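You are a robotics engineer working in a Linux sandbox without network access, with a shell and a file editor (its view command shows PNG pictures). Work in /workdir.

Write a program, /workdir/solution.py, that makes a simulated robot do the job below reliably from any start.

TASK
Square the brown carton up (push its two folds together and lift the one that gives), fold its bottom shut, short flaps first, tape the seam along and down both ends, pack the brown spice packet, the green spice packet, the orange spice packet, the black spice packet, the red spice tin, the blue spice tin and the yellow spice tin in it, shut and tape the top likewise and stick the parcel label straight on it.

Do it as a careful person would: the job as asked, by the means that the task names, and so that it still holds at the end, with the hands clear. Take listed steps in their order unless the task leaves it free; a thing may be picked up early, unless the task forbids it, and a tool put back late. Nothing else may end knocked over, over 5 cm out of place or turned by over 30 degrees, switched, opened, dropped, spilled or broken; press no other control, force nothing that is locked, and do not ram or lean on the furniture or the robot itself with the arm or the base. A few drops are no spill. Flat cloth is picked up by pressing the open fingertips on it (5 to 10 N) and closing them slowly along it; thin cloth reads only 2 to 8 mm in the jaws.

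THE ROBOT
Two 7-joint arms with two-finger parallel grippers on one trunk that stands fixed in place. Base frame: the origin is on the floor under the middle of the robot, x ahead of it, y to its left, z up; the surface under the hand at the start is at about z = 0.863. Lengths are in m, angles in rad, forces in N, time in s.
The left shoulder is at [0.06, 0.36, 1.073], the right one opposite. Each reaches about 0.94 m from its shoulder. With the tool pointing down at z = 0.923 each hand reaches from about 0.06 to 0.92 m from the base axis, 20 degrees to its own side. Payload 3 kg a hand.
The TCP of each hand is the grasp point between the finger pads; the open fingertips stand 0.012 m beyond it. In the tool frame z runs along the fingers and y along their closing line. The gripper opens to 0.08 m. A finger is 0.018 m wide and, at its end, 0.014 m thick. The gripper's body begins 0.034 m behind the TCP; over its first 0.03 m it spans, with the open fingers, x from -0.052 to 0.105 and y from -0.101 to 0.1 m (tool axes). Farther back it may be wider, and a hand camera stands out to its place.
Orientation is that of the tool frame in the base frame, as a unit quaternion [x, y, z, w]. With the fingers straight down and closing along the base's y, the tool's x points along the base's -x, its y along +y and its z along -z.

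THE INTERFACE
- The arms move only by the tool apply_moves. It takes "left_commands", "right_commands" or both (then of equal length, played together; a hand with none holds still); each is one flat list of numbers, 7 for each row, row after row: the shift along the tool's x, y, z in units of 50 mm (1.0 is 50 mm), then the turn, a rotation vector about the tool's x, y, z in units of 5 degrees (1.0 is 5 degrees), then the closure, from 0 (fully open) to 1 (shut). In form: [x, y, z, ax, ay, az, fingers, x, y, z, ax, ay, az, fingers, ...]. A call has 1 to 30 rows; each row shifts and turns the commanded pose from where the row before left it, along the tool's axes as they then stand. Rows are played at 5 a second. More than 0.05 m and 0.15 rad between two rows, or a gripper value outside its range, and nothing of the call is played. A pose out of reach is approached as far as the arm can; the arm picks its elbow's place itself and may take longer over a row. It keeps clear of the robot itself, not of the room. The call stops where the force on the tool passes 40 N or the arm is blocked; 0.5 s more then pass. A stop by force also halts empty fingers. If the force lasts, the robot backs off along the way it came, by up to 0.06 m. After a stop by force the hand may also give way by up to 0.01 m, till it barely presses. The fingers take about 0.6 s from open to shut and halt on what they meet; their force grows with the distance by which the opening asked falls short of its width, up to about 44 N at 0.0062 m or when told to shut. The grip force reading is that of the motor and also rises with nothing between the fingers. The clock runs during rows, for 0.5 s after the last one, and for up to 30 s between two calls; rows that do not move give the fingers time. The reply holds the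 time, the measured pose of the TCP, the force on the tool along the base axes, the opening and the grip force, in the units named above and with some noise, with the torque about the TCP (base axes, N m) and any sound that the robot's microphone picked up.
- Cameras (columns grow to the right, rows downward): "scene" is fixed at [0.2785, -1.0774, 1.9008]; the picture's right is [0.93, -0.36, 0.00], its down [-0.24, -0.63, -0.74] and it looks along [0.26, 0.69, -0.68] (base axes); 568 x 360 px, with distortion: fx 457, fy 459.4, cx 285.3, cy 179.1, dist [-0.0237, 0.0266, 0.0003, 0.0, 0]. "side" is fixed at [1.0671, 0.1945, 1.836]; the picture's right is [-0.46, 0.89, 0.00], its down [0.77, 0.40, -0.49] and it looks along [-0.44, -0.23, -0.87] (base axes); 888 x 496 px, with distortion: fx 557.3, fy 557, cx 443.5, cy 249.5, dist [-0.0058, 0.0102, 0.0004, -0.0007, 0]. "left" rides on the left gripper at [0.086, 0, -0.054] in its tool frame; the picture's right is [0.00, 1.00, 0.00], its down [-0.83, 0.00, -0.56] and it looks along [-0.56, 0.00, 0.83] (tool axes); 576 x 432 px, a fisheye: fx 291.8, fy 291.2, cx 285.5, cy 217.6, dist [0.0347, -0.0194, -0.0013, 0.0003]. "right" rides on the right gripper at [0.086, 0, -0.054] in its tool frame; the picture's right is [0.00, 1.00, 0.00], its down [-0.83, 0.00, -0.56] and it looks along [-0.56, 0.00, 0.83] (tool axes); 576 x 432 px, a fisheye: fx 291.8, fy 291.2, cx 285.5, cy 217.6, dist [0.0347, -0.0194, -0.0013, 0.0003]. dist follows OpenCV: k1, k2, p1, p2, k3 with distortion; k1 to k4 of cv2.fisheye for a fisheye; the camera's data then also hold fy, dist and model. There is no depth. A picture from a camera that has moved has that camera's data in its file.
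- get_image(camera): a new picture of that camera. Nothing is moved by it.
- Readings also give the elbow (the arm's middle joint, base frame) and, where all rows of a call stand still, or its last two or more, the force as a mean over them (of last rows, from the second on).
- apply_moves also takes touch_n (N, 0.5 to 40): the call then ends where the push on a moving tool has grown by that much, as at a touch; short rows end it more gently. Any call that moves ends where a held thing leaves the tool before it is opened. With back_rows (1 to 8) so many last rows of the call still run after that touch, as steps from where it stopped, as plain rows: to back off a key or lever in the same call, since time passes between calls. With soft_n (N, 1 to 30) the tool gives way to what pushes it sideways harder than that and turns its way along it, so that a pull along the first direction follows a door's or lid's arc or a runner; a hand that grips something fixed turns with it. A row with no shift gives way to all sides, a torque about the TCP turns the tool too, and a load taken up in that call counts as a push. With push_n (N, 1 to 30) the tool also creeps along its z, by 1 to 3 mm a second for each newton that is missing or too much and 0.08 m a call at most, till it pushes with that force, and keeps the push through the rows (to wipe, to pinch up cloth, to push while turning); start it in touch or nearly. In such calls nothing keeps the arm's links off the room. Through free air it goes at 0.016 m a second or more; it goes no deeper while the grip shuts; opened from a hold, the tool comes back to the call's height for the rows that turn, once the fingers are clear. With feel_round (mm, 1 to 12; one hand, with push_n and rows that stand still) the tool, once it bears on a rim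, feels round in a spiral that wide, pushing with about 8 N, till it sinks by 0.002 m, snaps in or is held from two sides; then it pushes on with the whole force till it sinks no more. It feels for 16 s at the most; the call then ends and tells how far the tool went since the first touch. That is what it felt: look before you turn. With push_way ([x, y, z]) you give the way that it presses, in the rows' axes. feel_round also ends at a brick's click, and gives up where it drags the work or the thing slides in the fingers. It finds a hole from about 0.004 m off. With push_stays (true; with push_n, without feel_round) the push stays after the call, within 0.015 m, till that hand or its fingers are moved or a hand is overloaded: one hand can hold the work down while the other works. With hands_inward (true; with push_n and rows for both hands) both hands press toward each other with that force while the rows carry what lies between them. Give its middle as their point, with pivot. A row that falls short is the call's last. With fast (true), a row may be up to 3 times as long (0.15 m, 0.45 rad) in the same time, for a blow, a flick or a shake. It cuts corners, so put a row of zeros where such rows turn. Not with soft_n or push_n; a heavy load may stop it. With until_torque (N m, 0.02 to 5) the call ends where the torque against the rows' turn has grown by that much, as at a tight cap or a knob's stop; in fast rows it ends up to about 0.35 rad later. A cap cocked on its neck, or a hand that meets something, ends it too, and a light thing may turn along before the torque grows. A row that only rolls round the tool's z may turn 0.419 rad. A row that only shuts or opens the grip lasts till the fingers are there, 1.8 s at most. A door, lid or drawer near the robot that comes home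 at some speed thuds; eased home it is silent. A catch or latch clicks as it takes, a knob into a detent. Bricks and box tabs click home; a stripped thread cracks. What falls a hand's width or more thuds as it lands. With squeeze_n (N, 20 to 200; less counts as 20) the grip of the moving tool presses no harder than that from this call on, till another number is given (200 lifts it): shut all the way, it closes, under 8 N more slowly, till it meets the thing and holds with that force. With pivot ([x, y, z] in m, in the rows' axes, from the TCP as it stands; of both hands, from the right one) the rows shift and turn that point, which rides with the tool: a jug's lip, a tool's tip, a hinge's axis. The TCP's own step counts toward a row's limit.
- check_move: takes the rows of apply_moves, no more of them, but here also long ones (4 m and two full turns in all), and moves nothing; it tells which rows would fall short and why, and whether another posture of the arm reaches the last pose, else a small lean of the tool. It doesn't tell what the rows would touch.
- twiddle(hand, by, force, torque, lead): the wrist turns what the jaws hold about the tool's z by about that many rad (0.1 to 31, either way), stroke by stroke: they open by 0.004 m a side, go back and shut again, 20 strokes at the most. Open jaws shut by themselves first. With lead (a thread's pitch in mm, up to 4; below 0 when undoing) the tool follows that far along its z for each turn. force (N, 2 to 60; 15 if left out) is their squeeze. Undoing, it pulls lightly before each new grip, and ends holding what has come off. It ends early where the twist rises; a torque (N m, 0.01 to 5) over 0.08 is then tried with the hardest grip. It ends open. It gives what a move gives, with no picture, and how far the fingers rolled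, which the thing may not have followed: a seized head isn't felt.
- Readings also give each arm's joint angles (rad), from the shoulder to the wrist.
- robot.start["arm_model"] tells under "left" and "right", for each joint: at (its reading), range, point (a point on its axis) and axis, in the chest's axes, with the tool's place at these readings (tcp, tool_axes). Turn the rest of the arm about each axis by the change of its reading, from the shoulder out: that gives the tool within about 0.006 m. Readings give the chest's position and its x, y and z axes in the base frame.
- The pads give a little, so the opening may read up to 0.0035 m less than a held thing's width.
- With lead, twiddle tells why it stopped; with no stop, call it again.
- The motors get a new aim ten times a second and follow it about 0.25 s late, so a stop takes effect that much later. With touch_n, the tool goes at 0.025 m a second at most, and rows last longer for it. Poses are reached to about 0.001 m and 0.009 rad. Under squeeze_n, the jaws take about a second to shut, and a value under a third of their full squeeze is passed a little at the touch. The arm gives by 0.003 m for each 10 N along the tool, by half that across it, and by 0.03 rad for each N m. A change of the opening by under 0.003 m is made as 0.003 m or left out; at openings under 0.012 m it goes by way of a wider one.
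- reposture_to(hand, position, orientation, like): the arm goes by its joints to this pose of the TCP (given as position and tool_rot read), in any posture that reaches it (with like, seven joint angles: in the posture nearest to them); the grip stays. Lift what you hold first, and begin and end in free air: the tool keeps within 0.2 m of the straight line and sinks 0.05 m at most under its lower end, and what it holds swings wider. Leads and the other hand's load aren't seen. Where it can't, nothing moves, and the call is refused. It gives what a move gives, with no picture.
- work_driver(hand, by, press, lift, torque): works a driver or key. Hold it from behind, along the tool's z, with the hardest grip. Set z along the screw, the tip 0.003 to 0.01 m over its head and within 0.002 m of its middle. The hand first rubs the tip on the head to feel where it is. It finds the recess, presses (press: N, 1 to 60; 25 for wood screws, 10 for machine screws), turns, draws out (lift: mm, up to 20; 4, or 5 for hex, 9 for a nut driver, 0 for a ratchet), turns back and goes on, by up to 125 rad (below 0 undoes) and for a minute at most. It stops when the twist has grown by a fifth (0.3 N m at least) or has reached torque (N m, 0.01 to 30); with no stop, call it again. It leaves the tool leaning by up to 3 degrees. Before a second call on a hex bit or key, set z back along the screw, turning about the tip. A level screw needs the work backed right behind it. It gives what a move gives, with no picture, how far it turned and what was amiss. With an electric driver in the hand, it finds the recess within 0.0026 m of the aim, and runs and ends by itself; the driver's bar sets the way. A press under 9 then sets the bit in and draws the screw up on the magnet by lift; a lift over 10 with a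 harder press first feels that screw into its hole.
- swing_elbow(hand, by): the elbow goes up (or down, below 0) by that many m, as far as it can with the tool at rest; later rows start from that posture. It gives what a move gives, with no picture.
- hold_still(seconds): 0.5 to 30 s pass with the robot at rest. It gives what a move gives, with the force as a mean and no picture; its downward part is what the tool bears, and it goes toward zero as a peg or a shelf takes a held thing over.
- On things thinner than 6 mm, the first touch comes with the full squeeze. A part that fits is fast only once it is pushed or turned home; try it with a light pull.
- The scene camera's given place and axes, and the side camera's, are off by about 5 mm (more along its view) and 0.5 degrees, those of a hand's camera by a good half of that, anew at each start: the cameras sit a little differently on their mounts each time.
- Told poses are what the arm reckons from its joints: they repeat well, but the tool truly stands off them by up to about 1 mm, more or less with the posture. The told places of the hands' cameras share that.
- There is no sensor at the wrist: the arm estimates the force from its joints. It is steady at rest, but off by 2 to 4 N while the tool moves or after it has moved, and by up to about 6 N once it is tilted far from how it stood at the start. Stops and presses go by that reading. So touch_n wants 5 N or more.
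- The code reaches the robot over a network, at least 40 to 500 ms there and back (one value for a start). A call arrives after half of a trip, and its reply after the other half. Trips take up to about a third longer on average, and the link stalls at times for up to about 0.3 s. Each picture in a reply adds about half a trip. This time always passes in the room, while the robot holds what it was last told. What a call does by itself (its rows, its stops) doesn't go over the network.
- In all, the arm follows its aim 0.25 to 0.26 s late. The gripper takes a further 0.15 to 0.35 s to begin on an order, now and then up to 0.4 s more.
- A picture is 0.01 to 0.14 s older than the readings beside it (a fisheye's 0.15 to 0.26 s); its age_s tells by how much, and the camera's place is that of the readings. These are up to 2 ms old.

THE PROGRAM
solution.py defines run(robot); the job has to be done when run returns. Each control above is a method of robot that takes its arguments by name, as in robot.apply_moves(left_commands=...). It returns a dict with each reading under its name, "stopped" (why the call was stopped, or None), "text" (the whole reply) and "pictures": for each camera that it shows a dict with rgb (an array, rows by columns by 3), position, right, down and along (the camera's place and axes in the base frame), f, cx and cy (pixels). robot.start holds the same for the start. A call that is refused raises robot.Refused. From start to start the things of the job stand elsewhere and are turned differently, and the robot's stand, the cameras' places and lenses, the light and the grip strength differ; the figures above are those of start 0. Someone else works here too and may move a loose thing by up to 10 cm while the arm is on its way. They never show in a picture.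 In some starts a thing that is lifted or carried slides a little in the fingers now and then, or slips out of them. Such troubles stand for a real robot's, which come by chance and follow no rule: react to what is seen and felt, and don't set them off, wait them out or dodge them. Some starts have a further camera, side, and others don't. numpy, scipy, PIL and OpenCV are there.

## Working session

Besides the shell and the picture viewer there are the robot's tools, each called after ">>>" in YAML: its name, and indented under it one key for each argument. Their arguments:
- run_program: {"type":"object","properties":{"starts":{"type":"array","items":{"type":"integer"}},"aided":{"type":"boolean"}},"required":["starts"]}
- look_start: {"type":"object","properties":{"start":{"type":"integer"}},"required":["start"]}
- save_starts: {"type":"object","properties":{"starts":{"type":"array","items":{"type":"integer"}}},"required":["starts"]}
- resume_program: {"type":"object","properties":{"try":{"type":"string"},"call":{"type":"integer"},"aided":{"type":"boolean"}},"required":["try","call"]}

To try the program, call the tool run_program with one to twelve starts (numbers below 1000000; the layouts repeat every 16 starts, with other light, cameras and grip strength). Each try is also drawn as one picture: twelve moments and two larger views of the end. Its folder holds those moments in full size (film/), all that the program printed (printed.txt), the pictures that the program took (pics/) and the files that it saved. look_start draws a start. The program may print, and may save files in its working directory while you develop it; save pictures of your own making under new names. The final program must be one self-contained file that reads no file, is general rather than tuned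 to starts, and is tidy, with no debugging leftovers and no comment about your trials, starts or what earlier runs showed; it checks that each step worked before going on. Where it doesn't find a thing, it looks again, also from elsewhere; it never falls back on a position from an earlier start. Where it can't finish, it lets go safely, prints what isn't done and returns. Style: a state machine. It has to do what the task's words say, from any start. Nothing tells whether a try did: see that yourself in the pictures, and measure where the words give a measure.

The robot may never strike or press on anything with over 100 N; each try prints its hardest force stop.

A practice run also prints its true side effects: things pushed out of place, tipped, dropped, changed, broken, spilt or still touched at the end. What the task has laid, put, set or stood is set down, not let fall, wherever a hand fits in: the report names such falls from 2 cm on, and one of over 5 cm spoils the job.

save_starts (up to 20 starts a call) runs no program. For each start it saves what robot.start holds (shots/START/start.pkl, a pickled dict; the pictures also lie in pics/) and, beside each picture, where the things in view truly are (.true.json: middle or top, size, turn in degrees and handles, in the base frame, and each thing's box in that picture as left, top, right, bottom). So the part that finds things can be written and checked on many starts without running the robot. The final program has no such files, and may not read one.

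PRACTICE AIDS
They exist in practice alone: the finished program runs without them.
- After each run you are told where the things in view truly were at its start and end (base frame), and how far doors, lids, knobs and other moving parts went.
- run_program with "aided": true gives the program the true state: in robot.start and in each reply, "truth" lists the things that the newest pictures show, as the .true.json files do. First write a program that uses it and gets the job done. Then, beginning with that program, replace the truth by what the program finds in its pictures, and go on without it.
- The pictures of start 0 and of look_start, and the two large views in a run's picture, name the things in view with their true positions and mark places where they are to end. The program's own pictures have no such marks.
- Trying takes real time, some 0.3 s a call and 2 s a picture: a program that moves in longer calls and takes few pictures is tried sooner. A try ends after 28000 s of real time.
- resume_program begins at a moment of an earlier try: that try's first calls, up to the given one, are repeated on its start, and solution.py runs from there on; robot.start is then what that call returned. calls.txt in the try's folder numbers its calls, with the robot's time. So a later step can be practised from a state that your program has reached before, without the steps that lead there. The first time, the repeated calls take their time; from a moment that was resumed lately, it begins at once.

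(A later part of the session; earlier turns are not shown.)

View /workdir/runs/071_start23/film.png

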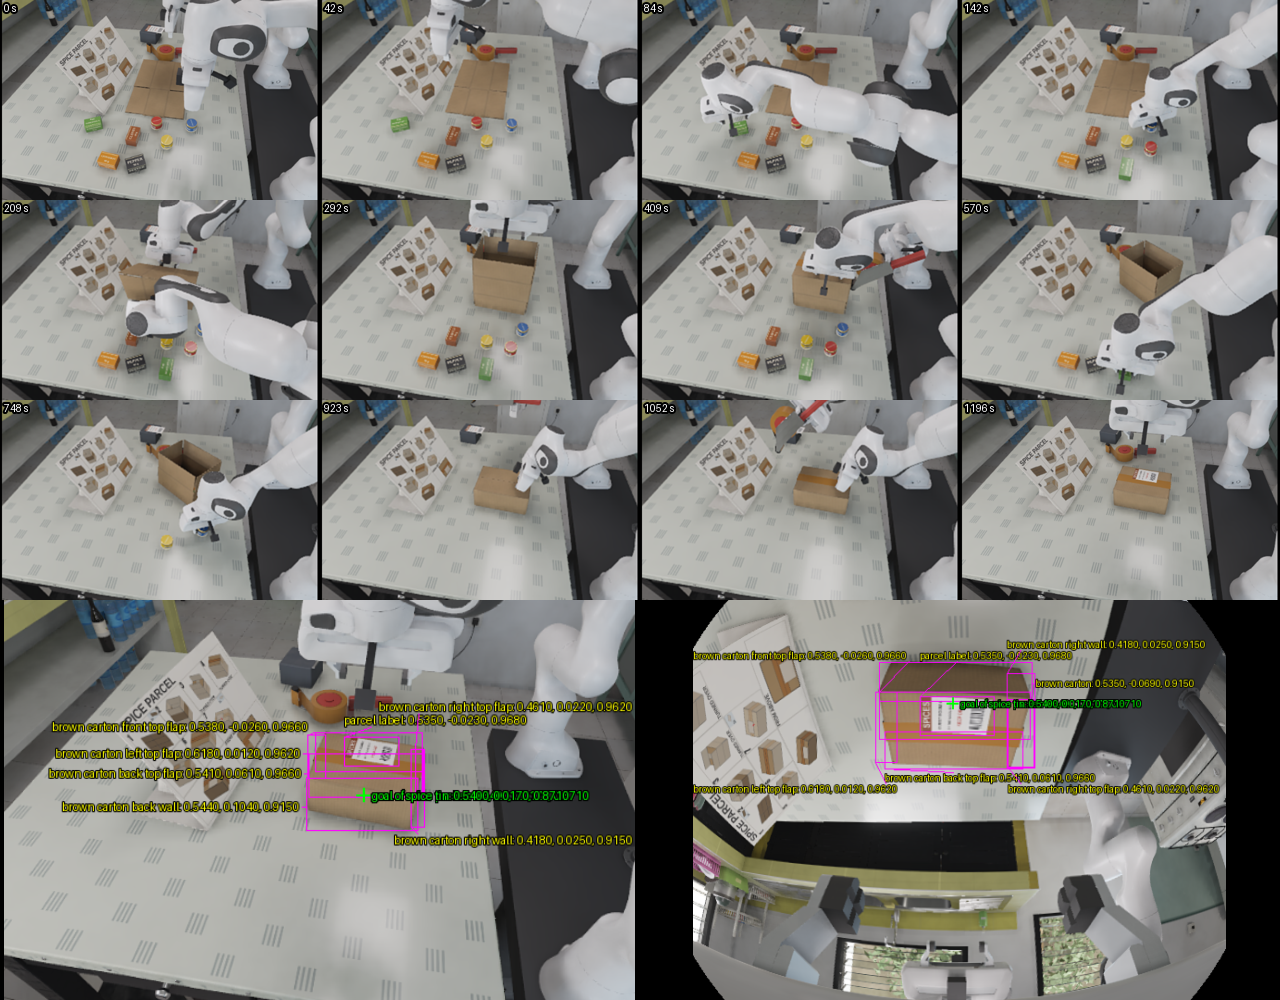

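```bash
cd /workdir && ls && ls dev && wc -l dev/*.py
```

```text
__pycache__
dev
pics
runs
shots
solution.py
start0
v
a_motion.py
b_sight.py
base0.py
c_room.py
cam.py
d_job.py
data.py
ed.py
kin.py
last.sh
lay.py
lg.sh
lib.py
mk.sh
mock.py
mockhook.py
mont.py
old_d_job_065.txt
old_job.txt
ov.py
res.py
sm.sh
sum.py
z_dev.py
  178 dev/a_motion.py
  243 dev/b_sight.py
   43 dev/base0.py
  218 dev/c_room.py
   38 dev/cam.py
  713 dev/d_job.py
   21 dev/data.py
    5 dev/ed.py
   53 dev/kin.py
   22 dev/lay.py
    3 dev/lib.py
   63 dev/mock.py
    2 dev/mockhook.py
   15 dev/mont.py
   34 dev/ov.py
    8 dev/res.py
   12 dev/sum.py
   99 dev/z_dev.py
 1770 total
```

```bash
cd /workdir && cat dev/a_motion.py
```

```text
import collections
import contextlib
import functools
import itertools
import math
import numpy as np
import cv2
from scipy.optimize import least_squares, minimize
from scipy.spatial.transform import Rotation

X, Y, Z = np.eye(3)
HANDS = ("left", "right")
SIDE = {"left": 1, "right": -1}
TABLE = 0.863


def sind(a):
    return math.sin(math.radians(a))


def cosd(a):
    return math.cos(math.radians(a))


def unit(v):
    v = np.asarray(v, float)
    return v / np.linalg.norm(v)


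def turn(axis, deg):
    return Rotation.from_rotvec(unit(axis) * math.radians(deg)).as_matrix()


def tool(along, camera):
    """Tool axes with the fingers pointing along `along` and the camera on the side `camera`."""
    z = unit(along)
    x = unit(np.asarray(camera, float) - z * np.dot(camera, z))
    return np.column_stack([x, np.cross(z, x), z])


def down(yaw=0.0, pitch=0.0):
    return turn(Z, yaw) @ turn(Y, -pitch) @ tool(-Z, -X)


SHOULDER = {"left": np.array([0.06, 0.36, 1.073]), "right": np.array([0.06, -0.36, 1.073])}


def wrap(deg, middle=0.0, period=360.0):
    return (deg - middle + period / 2) % period - period / 2 + middle


def heading(v):
    return math.degrees(math.atan2(v[1], v[0]))


def easy_yaw(hand, p):
    """The yaw at which the last joint stands in the middle of its range."""
    return heading(p - SHOULDER[hand]) + (-45 if hand == "left" else 45)


def split(hand, p, R):
    """A pose as seven numbers that can be blended without passing the wrist's limit: place, tilt and yaw."""
    axis = np.cross(-Z, R[:, 2])
    tilt = axis / max(np.linalg.norm(axis), 1e-9) * math.acos(np.clip(-R[2, 2], -1, 1))
    camera = Rotation.from_rotvec(-tilt).apply(R[:, 0])
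    return np.array([*p, *tilt, wrap(heading(-camera), easy_yaw(hand, p))])


def join(v):
    return np.array(v[:3]), Rotation.from_rotvec(v[3:6]).as_matrix() @ down(v[6])


def duration(a, b, speed, spin):
    """Seconds from one pose to another. Near the table the hand sinks slowly enough to stop in time."""
    sinking = (a[0][2] - b[0][2]) / 0.08 if b[0][2] < TABLE + 0.25 else 0
    return max(np.linalg.norm(b[0] - a[0]) / speed, Rotation.from_matrix(a[1].T @ b[1]).magnitude() / spin, sinking)


class Trouble(Exception):
    """A step did not go as planned."""


class Slipped(Trouble):
    """The jaws have lost what they held."""


class Arms:
    """Plays paths on one or both hands and keeps track of what they were last told.

    A path is a list of steps (position, axes, opening); what is None or left out stays as it is."""

    def __init__(self, robot):
        self.robot, self.last = robot, robot.start
        self.told_opening = {h: min(self.opening(h), 0.08) for h in HANDS}
        self.aim = {h: self.pose(h) for h in HANDS}
        self.heard = ""

    def pose(self, hand):
        return np.array(self.last[hand + "_position"], float), Rotation.from_quat(self.last[hand + "_tool_rot"]).as_matrix()

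    def force(self, hand):
        return np.array(self.last[hand + "_ft_force"], float)

    def opening(self, hand):
        return self.last[hand + "_opening"]

    def filled(self, hand, path):
        steps = [(*self.aim[hand], self.told_opening[hand])]
        for step in path:
            steps.append(tuple(old if new is None else new for old, new in itertools.zip_longest(steps[-1], step)))
        return [(np.asarray(p, float), R, opening) for p, R, opening in steps]

    def move(self, speed=0.15, spin=0.65, **options):
        """Plays the paths given as left= and right=. Tells whether a touch that was asked for ended them."""
        paths = {h: self.filled(h, options.pop(h)) for h in HANDS if h in options}
        rows = {h: [] for h in paths}
        for legs in zip(*(zip(path, path[1:]) for path in paths.values())):
            n = max(1, math.ceil(5 * max(duration(a, b, speed, spin) for a, b in legs) - 1e-6))
            for h, ((p, R, _), (q, Q, opening)) in zip(paths, legs):
                step = Rotation.from_matrix(R.T @ Q).as_rotvec() / n
                for _ in range(n):
                    rows[h].append([*(R.T @ (q - p) / n / 0.05), *np.degrees(step) / 5, np.clip(1 - opening / 0.08, 0, 1)])
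                    R = R @ Rotation.from_rotvec(step).as_matrix()
        for i in range(0, len(rows[next(iter(rows))]), 30):
            self.last = self.robot.apply_moves(**{h + "_commands": np.ravel(rows[h][i:i + 30]).tolist() for h in rows}, **options)
            self.heard += " ".join(line for line in self.last["text"].splitlines() if "heard" in line)
            if self.last["stopped"]:
                break
        stopped = self.last["stopped"]
        short = "push_n" not in options and any(np.linalg.norm(self.pose(h)[0] - path[-1][0]) > 0.02 for h, path in paths.items())
        for h, path in paths.items():
            self.aim[h] = self.pose(h) if stopped or short or "push_n" in options else path[-1][:2]
            self.told_opening[h] = path[-1][2]
        if stopped and "as much as was asked" in stopped:
            return True
        if stopped and "left the tool" in stopped:
            raise Slipped("the held thing has slipped out")
        if stopped or short:
            raise Trouble(stopped or "a pose was out of reach")
        return False

    def wait(self, seconds):
        self.last = self.robot.hold_still(seconds=seconds)

    def sweep(self, poses, keys, speed=0.15, spin=0.65, **options):
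        """Moves through `keys`; `poses` turns the numbers of a key, or any blend of two, into a step for each hand."""
        keys = np.array(keys, float).reshape(len(keys), -1)
        steps = [poses(*keys[0])]
        for a, b in zip(keys, keys[1:]):
            fine = [poses(*key) for key in np.linspace(a, b, 9)]
            seconds = 8 * max(duration(u[h], v[h], speed, spin) for u, v in zip(fine, fine[1:]) for h in u)
            steps += [poses(*key) for key in np.linspace(a, b, max(1, math.ceil(seconds * 5.05)) + 1)[1:]]
        return self.move(speed, spin, **{h: [step[h] for step in steps] for h in steps[0]}, **options)

    def travel(self, speed=0.22, spin=0.72, **paths):
        """Like move, for free air: turns each hand the way round that its wrist allows, and lets it settle."""
        keys = np.hstack([[[*split(h, p, R), opening] for p, R, opening in self.filled(h, [*path, (), ()])] for h, path in paths.items()])
        self.sweep(lambda *v: {h: (*join(v[8 * i:8 * i + 7]), v[8 * i + 7]) for i, h in enumerate(paths)}, keys, speed, spin)

    def press(self, hand, way, newtons, rows=8):
        """Pushes along `way` and keeps that push until the hand is next moved."""
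        self.move(**{hand: [()] * rows}, push_n=newtons, push_way=(self.aim[hand][1].T @ unit(way)).tolist(), push_stays=True)

    def raise_elbow(self, hand):
        """An elbow that has sagged inward would be in the other arm's way."""
        p, R = self.pose(hand)
        inward = SIDE[hand] * unit(np.cross(p - 0.21 * R[:, 2] - SHOULDER[hand], Z))
        if (self.last[hand + "_elbow"] - SHOULDER[hand]) @ inward > 0.05:
            self.last = self.robot.swing_elbow(hand=hand, by=0.15)

    def trim(self, *hands):
        """In free air: takes out whatever lies between where the hands were told to be and where they are."""
        goals = {h: [self.aim[h]] * 2 for h in hands}
        self.aim.update({h: self.pose(h) for h in hands})
        self.move(**goals)

    def shut(self, *hands, newtons=200):
        self.move(**{h: [(None, None, 0.0)] * 5 for h in hands}, squeeze_n=newtons)
```

```bash
cd /workdir && cat dev/b_sight.py
```

```text
# ---------------------------------------------------------------- the shapes of things

HALF_L, HALF_W, FLAP = 0.122, 0.0875, 0.085
ITEMS = ("brown", "green", "orange", "black", "red", "blue", "yellow")
TINS = ITEMS[4:]


def block(x0, x1, y0, y1, z0, z1):
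    return np.array([(x, y, z) for z in (z0, z1) for x in (x0, x1) for y in (y0, y1)], float)


def drum(x, y, r, z0, z1):
    return np.array([(x + r * cosd(a), y + r * sind(a), z) for z in (z0, z1) for a in range(0, 360, 20)])


def drawing(*corners):
    """A drawing on the leaning page of the leaflet, from its corners as (sideways, height)."""
    return np.array([(h / 2, -u, h) for u, h in corners])


# A thing is a list of convex parts, each with its colour, in the thing's own axes and above the table.
SHAPES = {
    **{name: [(name, block(-0.035, 0.035, -0.022, 0.022, 0, 0.038))] for name in ITEMS[:4]},
    **{name: [(name, drum(0, 0, 0.0235, 0.008, 0.039))] for name in TINS},
    "flat": [("card", block(-0.206, 0.206, -0.1355, 0.1355, 0, 0.01))],
    "gun": [("red", drum(0.1315, 0.027, 0.036, 0.054, 0.055)), ("red", block(-0.067, 0.067, -0.011, 0.011, 0.016, 0.042))],
    "feeder": [("dark", block(-0.028, 0.08, -0.059, 0.059, 0, 0.074)), ("print", block(-0.057, 0.057, -0.038, 0.038, 0.075, 0.075))],
    "label": [("pale", block(-0.038, 0.057, -0.038, 0.038, 0.105, 0.105))],
    "leaflet": [("ink", drawing((-0.146, 0.055), (-0.113, 0.082), (-0.05, 0.062), (-0.052, 0.035), (-0.085, 0.013), (-0.144, 0.033))),
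                ("ink", drawing((0.054, 0.014), (0.054, 0.076), (0.151, 0.076), (0.151, 0.014))),
                ("ink", drawing((-0.097, 0.142), (-0.065, 0.158), (-0.005, 0.14), (-0.006, 0.115), (-0.035, 0.097), (-0.094, 0.118)))],
}
YAWS = {**{name: range(0, 180, 20) for name in ITEMS}, **dict.fromkeys(TINS, [0]),
        "flat": range(0, 180, 6), "gun": range(0, 360, 10), "feeder": range(-45, 46, 10), "leaflet": range(-40, 41, 5)}


def lying_tube(angle):
    """The opened carton on its side, about the middle of its lower wall, with its narrow walls at that angle."""
    corners = block(-0.1233, 0.1233, -0.1355, 0.1355, 0, 1)
    return [("card", corners * [1, 1, 0.007 + 0.171 * sind(angle)] + 0.171 * cosd(angle) * corners[:, 2:] * X)]


def standing(height, angle):
    """The upright carton, with its upper long flaps hinged at that height and folded in by that angle."""
    ridge, top = 0.088 - FLAP * sind(angle), height + FLAP * cosd(angle) + 0.001
    return [("card", np.vstack([block(-0.1205, 0.1205, -0.087, 0.087, height - 0.101, height),
                                block(-0.121, 0.121, -0.079, 0.079, 0, height if angle else top),
                                block(-0.112, 0.112, -0.087, 0.087, 0, height), block(-0.112, 0.112, -ridge, ridge, top, top)]))]


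def placed(points, pose):
    """Points of a thing in the base frame, for its pose: x, y, yaw and, for a carton that is not quite square, skew."""
    yaw, skewed = pose[2], sum(pose[2:])
    return np.asarray(points, float) @ [[cosd(yaw), sind(yaw), 0], [-sind(skewed), cosd(skewed), 0], Z] + [pose[0], pose[1], TABLE]


# ---------------------------------------------------------------- sight

# Hue, its spread, and the saturation from which a colour counts in full.
HUES = {"brown": (19, 5, 0.48), "green": (96, 22, 0.33), "orange": (31, 5, 0.6), "red": (1, 8, 0.48),
        "blue": (220, 20, 0.42), "yellow": (48, 7, 0.68), "card": (29, 10, 0.3), "ink": (26, 14, 0.28)}
CELL = 0.004
AREA = np.stack(np.meshgrid(np.arange(0.15, 1.15, CELL), np.arange(-0.85, 0.65, CELL), [TABLE], indexing="ij"), -1)[:, :, 0]


def ramp(v, none, full):
    return np.clip((v - none) / (full - none), 0, 1)


class View:
    """A picture of a hand camera, with its colours taken relative to those of the bare table."""

    def __init__(self, picture, hand, opening, mount):
        self.picture, self.hand = picture, hand
        self.remount(mount)
        rgb = cv2.GaussianBlur(np.float32(picture["rgb"]), (0, 0), 0.8)
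        row, column = np.indices(rgb.shape[:2]) - np.array([picture["cy"], picture["cx"]])[:, None, None]
        aside = abs(column) - 1180 * opening
        finger = (row > 64) & (aside > -10) & (aside < 58 + 1.1 * (row - 64))
        self.hidden = finger | (row > 155) | (np.hypot(row, column) > 1.07 * picture["f"])
        self.maps = {}

        bare = self.sample(rgb, AREA[40:190:3, 70:295:3]).reshape(-1, 3)
        bare = bare[~np.isnan(bare[:, 0])]
        bare = bare[bare.min(1) >= 0.8 * bare.max(1)] if len(bare) > 200 else rgb.reshape(-1, 3)
        white = np.median(bare[bare[:, 1] >= np.median(bare[:, 1])], axis=0)
        self.hue, saturation, self.value = cv2.split(cv2.cvtColor(np.float32(rgb / white), cv2.COLOR_RGB2HSV))
        self.saturation = saturation * self.value / (self.value + 0.04)

    def remount(self, mount):
        """Corrects the camera's told place by a shift and a small turn in its own axes."""
        told = np.array([self.picture[k] for k in ("right", "down", "along")], float)
        self.eye = self.picture["position"] + mount[:3] @ told
        self.axes = Rotation.from_rotvec(mount[3:]).as_matrix().T @ told
        self.plans = {}

    def cast(self, points):
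        """The places on the table that these points hide."""
        return self.eye + (points - self.eye) * ((self.eye[2] - TABLE) / np.maximum(self.eye[2] - points[:, 2:], 0.01))

    def sample(self, image, points):
        """What a picture-sized array holds where the points show, and NaN where they don't."""
        x, y, z = np.moveaxis((points - self.eye) @ self.axes.T, -1, 0)
        c, r = self.picture, np.maximum(np.hypot(x, y), 1e-9)
        angle = np.minimum(np.arctan2(r, z), 1.3)
        scale = angle * np.polyval([*c["dist"][::-1], 1], angle ** 2) / r
        u, v = np.float32(x * scale * c["f"] + c["cx"]), np.float32(y * scale * c["fy"] + c["cy"])
        values = cv2.remap(image, u, v, cv2.INTER_LINEAR, borderMode=cv2.BORDER_REPLICATE)
        values[cv2.remap(self.hidden.view(np.uint8), u, v, cv2.INTER_NEAREST, borderValue=1) > 0] = np.nan
        return values

    def likeness(self, colour):
        """From 0 to 1 for each pixel."""
        if colour not in self.maps:
            if colour in HUES:
                hue, spread, full = HUES[colour]
                like = np.exp(-0.5 * (wrap(self.hue - hue) / spread) ** 2) * ramp(self.saturation, 0.05, full)
                like = like * (ramp(self.saturation, 0.75, 0.5) if colour == "card" else 1)
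            elif colour in ("black", "dark"):
                like = ramp(self.value, 0.75, 0.4) * ramp(self.saturation, 0.45, 0.25)
                like = cv2.morphologyEx(like, cv2.MORPH_CLOSE, np.ones((7, 7))) if colour == "black" else like
            elif colour == "pale":
                like = ramp(self.value, 0.35, 0.6) * ramp(self.saturation, 0.28, 0.12)
            else:
                like = 1 - self.likeness("dark")
            self.maps[colour] = np.float32(like)
        return self.maps[colour]

    def contrast(self, colour, corners, reach):
        """Round the outline of a convex part: by how much more of its colour there is just inside than just outside."""
        ahead = corners.mean(0) - self.eye
        plane = tool(ahead, self.axes[0])[:, :2]
        rays = corners - self.eye
        flat = rays @ plane * (ahead @ ahead / np.maximum(rays @ ahead, 1e-3))[:, None]
        hull = flat[cv2.convexHull(np.float32(flat), returnPoints=False)[:, 0]]
        edges = np.roll(hull, -1, axis=0) - hull
        lengths = np.linalg.norm(edges, axis=1) + 1e-9
        ends = np.cumsum(lengths)
        along = (np.arange(90) + 0.5) / 90 * ends[-1]
        k = np.searchsorted(ends, along)
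        way = edges[k] / lengths[k, None]
        points = hull[k] + way * (along - ends[k] + lengths[k])[:, None]
        offsets = reach * np.array([-7, -5, -3, -1, 1, 3, 5, 7])[:, None, None] / 8
        values = self.sample(self.likeness(colour), self.eye + ahead + (points + offsets * way[:, ::-1] * [1, -1]) @ plane.T)
        steps = values[:4].mean(0) - values[4:].mean(0)
        return steps[~np.isnan(steps)]


def plan(views, colour, height):
    """A map, seen from above, of where a colour shows at some height over the table."""
    for v in views:
        if (colour, height) not in v.plans:
            v.plans[colour, height] = v.sample(v.likeness(colour), AREA + height * Z)
    maps = np.array([v.plans[colour, height] for v in views])
    return np.nansum(maps, axis=0) / np.maximum((~np.isnan(maps)).sum(0), 1).astype(np.float32)


def agreement(views, parts, pose, reach=0.005):
    """How well a thing at that pose explains the pictures: near 1 at best, near 0 where it is not there or not in sight."""
    steps = np.concatenate([v.contrast(colour, placed(corners, pose), reach) for colour, corners in parts for v in views])
    return float(steps.sum() / max(len(steps), 45 * len(parts)))


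def refine(views, parts, pose, spread=0.012):
    """The pose near this one that explains the pictures best, and its agreement."""
    size = max(np.ptp(np.vstack([c for _, c in parts])[:, :2], axis=0)) / 2
    for reach in np.geomspace(spread, 0.005, 2 if spread < 0.02 else 3):
        simplex = np.vstack([pose, pose + np.diag([reach, reach] + [math.degrees(reach / size)] * (len(pose) - 2)) * 0.6])
        best = minimize(lambda p: -agreement(views, parts, p, reach), pose, method="Nelder-Mead",
                        options={"initial_simplex": simplex, "xatol": 0.1, "fatol": 0.001, "maxfev": 30 * len(pose)})
        pose = best.x
    return pose, -best.fun


def search(views, parts, yaws, where):
    """The best pose for a thing among the cells `where`, and its agreement."""
    scores = []
    for yaw in yaws:
        total = 0
        for colour, corners in parts:
            cells = placed(corners, (0, 0, yaw))[:, 1::-1] / CELL
            n = int(abs(cells).max()) + 6
            inside = cv2.fillConvexPoly(np.zeros((2 * n + 1, 2 * n + 1), np.float32), cv2.convexHull(np.int32(np.round(cells + n))), 1)
            round_it = cv2.dilate(inside, np.ones((7, 7))) - inside
            height = round(float(corners[:, 2].max() if len(corners) > 6 else corners[:, 2].mean()), 3)
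            total = total + cv2.filter2D(plan(views, colour, height), -1, inside / inside.sum() - round_it / round_it.sum())
        scores.append(total)
    best, found = np.where(where, np.max(scores, axis=0), -9), []
    while len(found) < (2 if any(a > 0.25 for _, a in found) else 8):
        i, j = np.unravel_index(np.argmax(best), best.shape)
        starts = [np.array([*AREA[i, j, :2], yaw]) for yaw in yaws]
        found.append(refine(views, parts, max(starts, key=lambda pose: agreement(views, parts, pose, 0.012))))
        best[max(i - 10, 0):i + 11, max(j - 10, 0):j + 11] = -9
    return max(found, key=lambda f: f[1])


def find_mounts(views):
    """How the two cameras truly sit on the hands: so that all views agree on where the table's pattern lies."""
    step = 0.0015
    cells = np.stack(np.meshgrid(np.arange(0.25, 0.95, step), np.arange(-0.6, 0.45, step), [TABLE], indexing="ij"), -1)[:, :, 0]
    patterns, bare = [], []
    for v in views:
        value = np.nan_to_num(v.sample(v.value, cells)) + 0.01
        patterns.append(np.uint8(np.clip(128 + 400 * (value / cv2.GaussianBlur(value, (0, 0), 8) - 1), 0, 255)))
        bare.append(cv2.erode(np.uint8(v.sample(v.likeness("pale"), cells) > 0.5), np.ones((25, 25))))
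    pairs = []
    for a, b in itertools.combinations(range(len(views)), 2):
        here = cv2.goodFeaturesToTrack(patterns[a], 40, 0.1, 25, mask=bare[a] & bare[b], blockSize=15)
        if here is not None:
            there, found, _ = cv2.calcOpticalFlowPyrLK(patterns[a], patterns[b], here, None, winSize=(27, 27), maxLevel=2)
            ends = [cells[0, 0] + step * p[found > 0] @ np.array([Y, X]) for p in (here, there)]
            pairs.append([(views[k], (p - views[k].eye) @ views[k].axes.T) for k, p in zip((a, b), ends)])

    def misfit(sigmas):
        mounts = dict(zip(HANDS, sigmas.reshape(2, 6) * np.repeat([0.003, 0.005], 3)))
        for v in views:
            v.remount(mounts[v.hand])
        gaps = [np.subtract(*(v.cast(v.eye + rays @ v.axes) for v, rays in pair))[:, :2].ravel() for pair in pairs]
        return np.concatenate([sigmas, *(g / 0.001 for g in gaps)]), mounts

    return misfit(least_squares(lambda s: misfit(s)[0], np.zeros(12), loss="cauchy").x)[1]


def table_edges(views):
    """The x of the table's near edge and the y of its left edge."""
    pale = np.max([np.nan_to_num(v.sample(v.likeness("pale"), AREA)) for v in views], axis=0) > 0.9
    x, y = AREA[:, 0, 0], AREA[0, :, 1]
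    near = x[(pale[:, abs(y - 0.05) < 0.3].mean(1) < 0.3) & (x < 0.34)]
    left = y[(pale[abs(x - 0.55) < 0.22].mean(0) < 0.3) & (y > 0.3)]
    return max(near, default=0.25), min(left, default=0.5)


def slotted_end(views, pose):
    """The flat carton's pose, turned so that its x runs from the narrow upper wall to the wide one."""
    slots = np.array([(-0.033, y, 0.009) for y in np.linspace(0.06, 0.125, 8) for y in (y, -y)])

    def shade(yaw):
        across = placed(slots, (*pose[:2], yaw)) + np.linspace(-0.008, 0.008, 9)[:, None, None] * (turn(Z, yaw) @ X)
        values = np.hstack([v.sample(v.value, across) for v in views])
        return np.nanmean(values.min(0) / values.max(0))
    return np.array([*pose[:2], wrap(min((pose[2], pose[2] + 180), key=shade), -90)])
```

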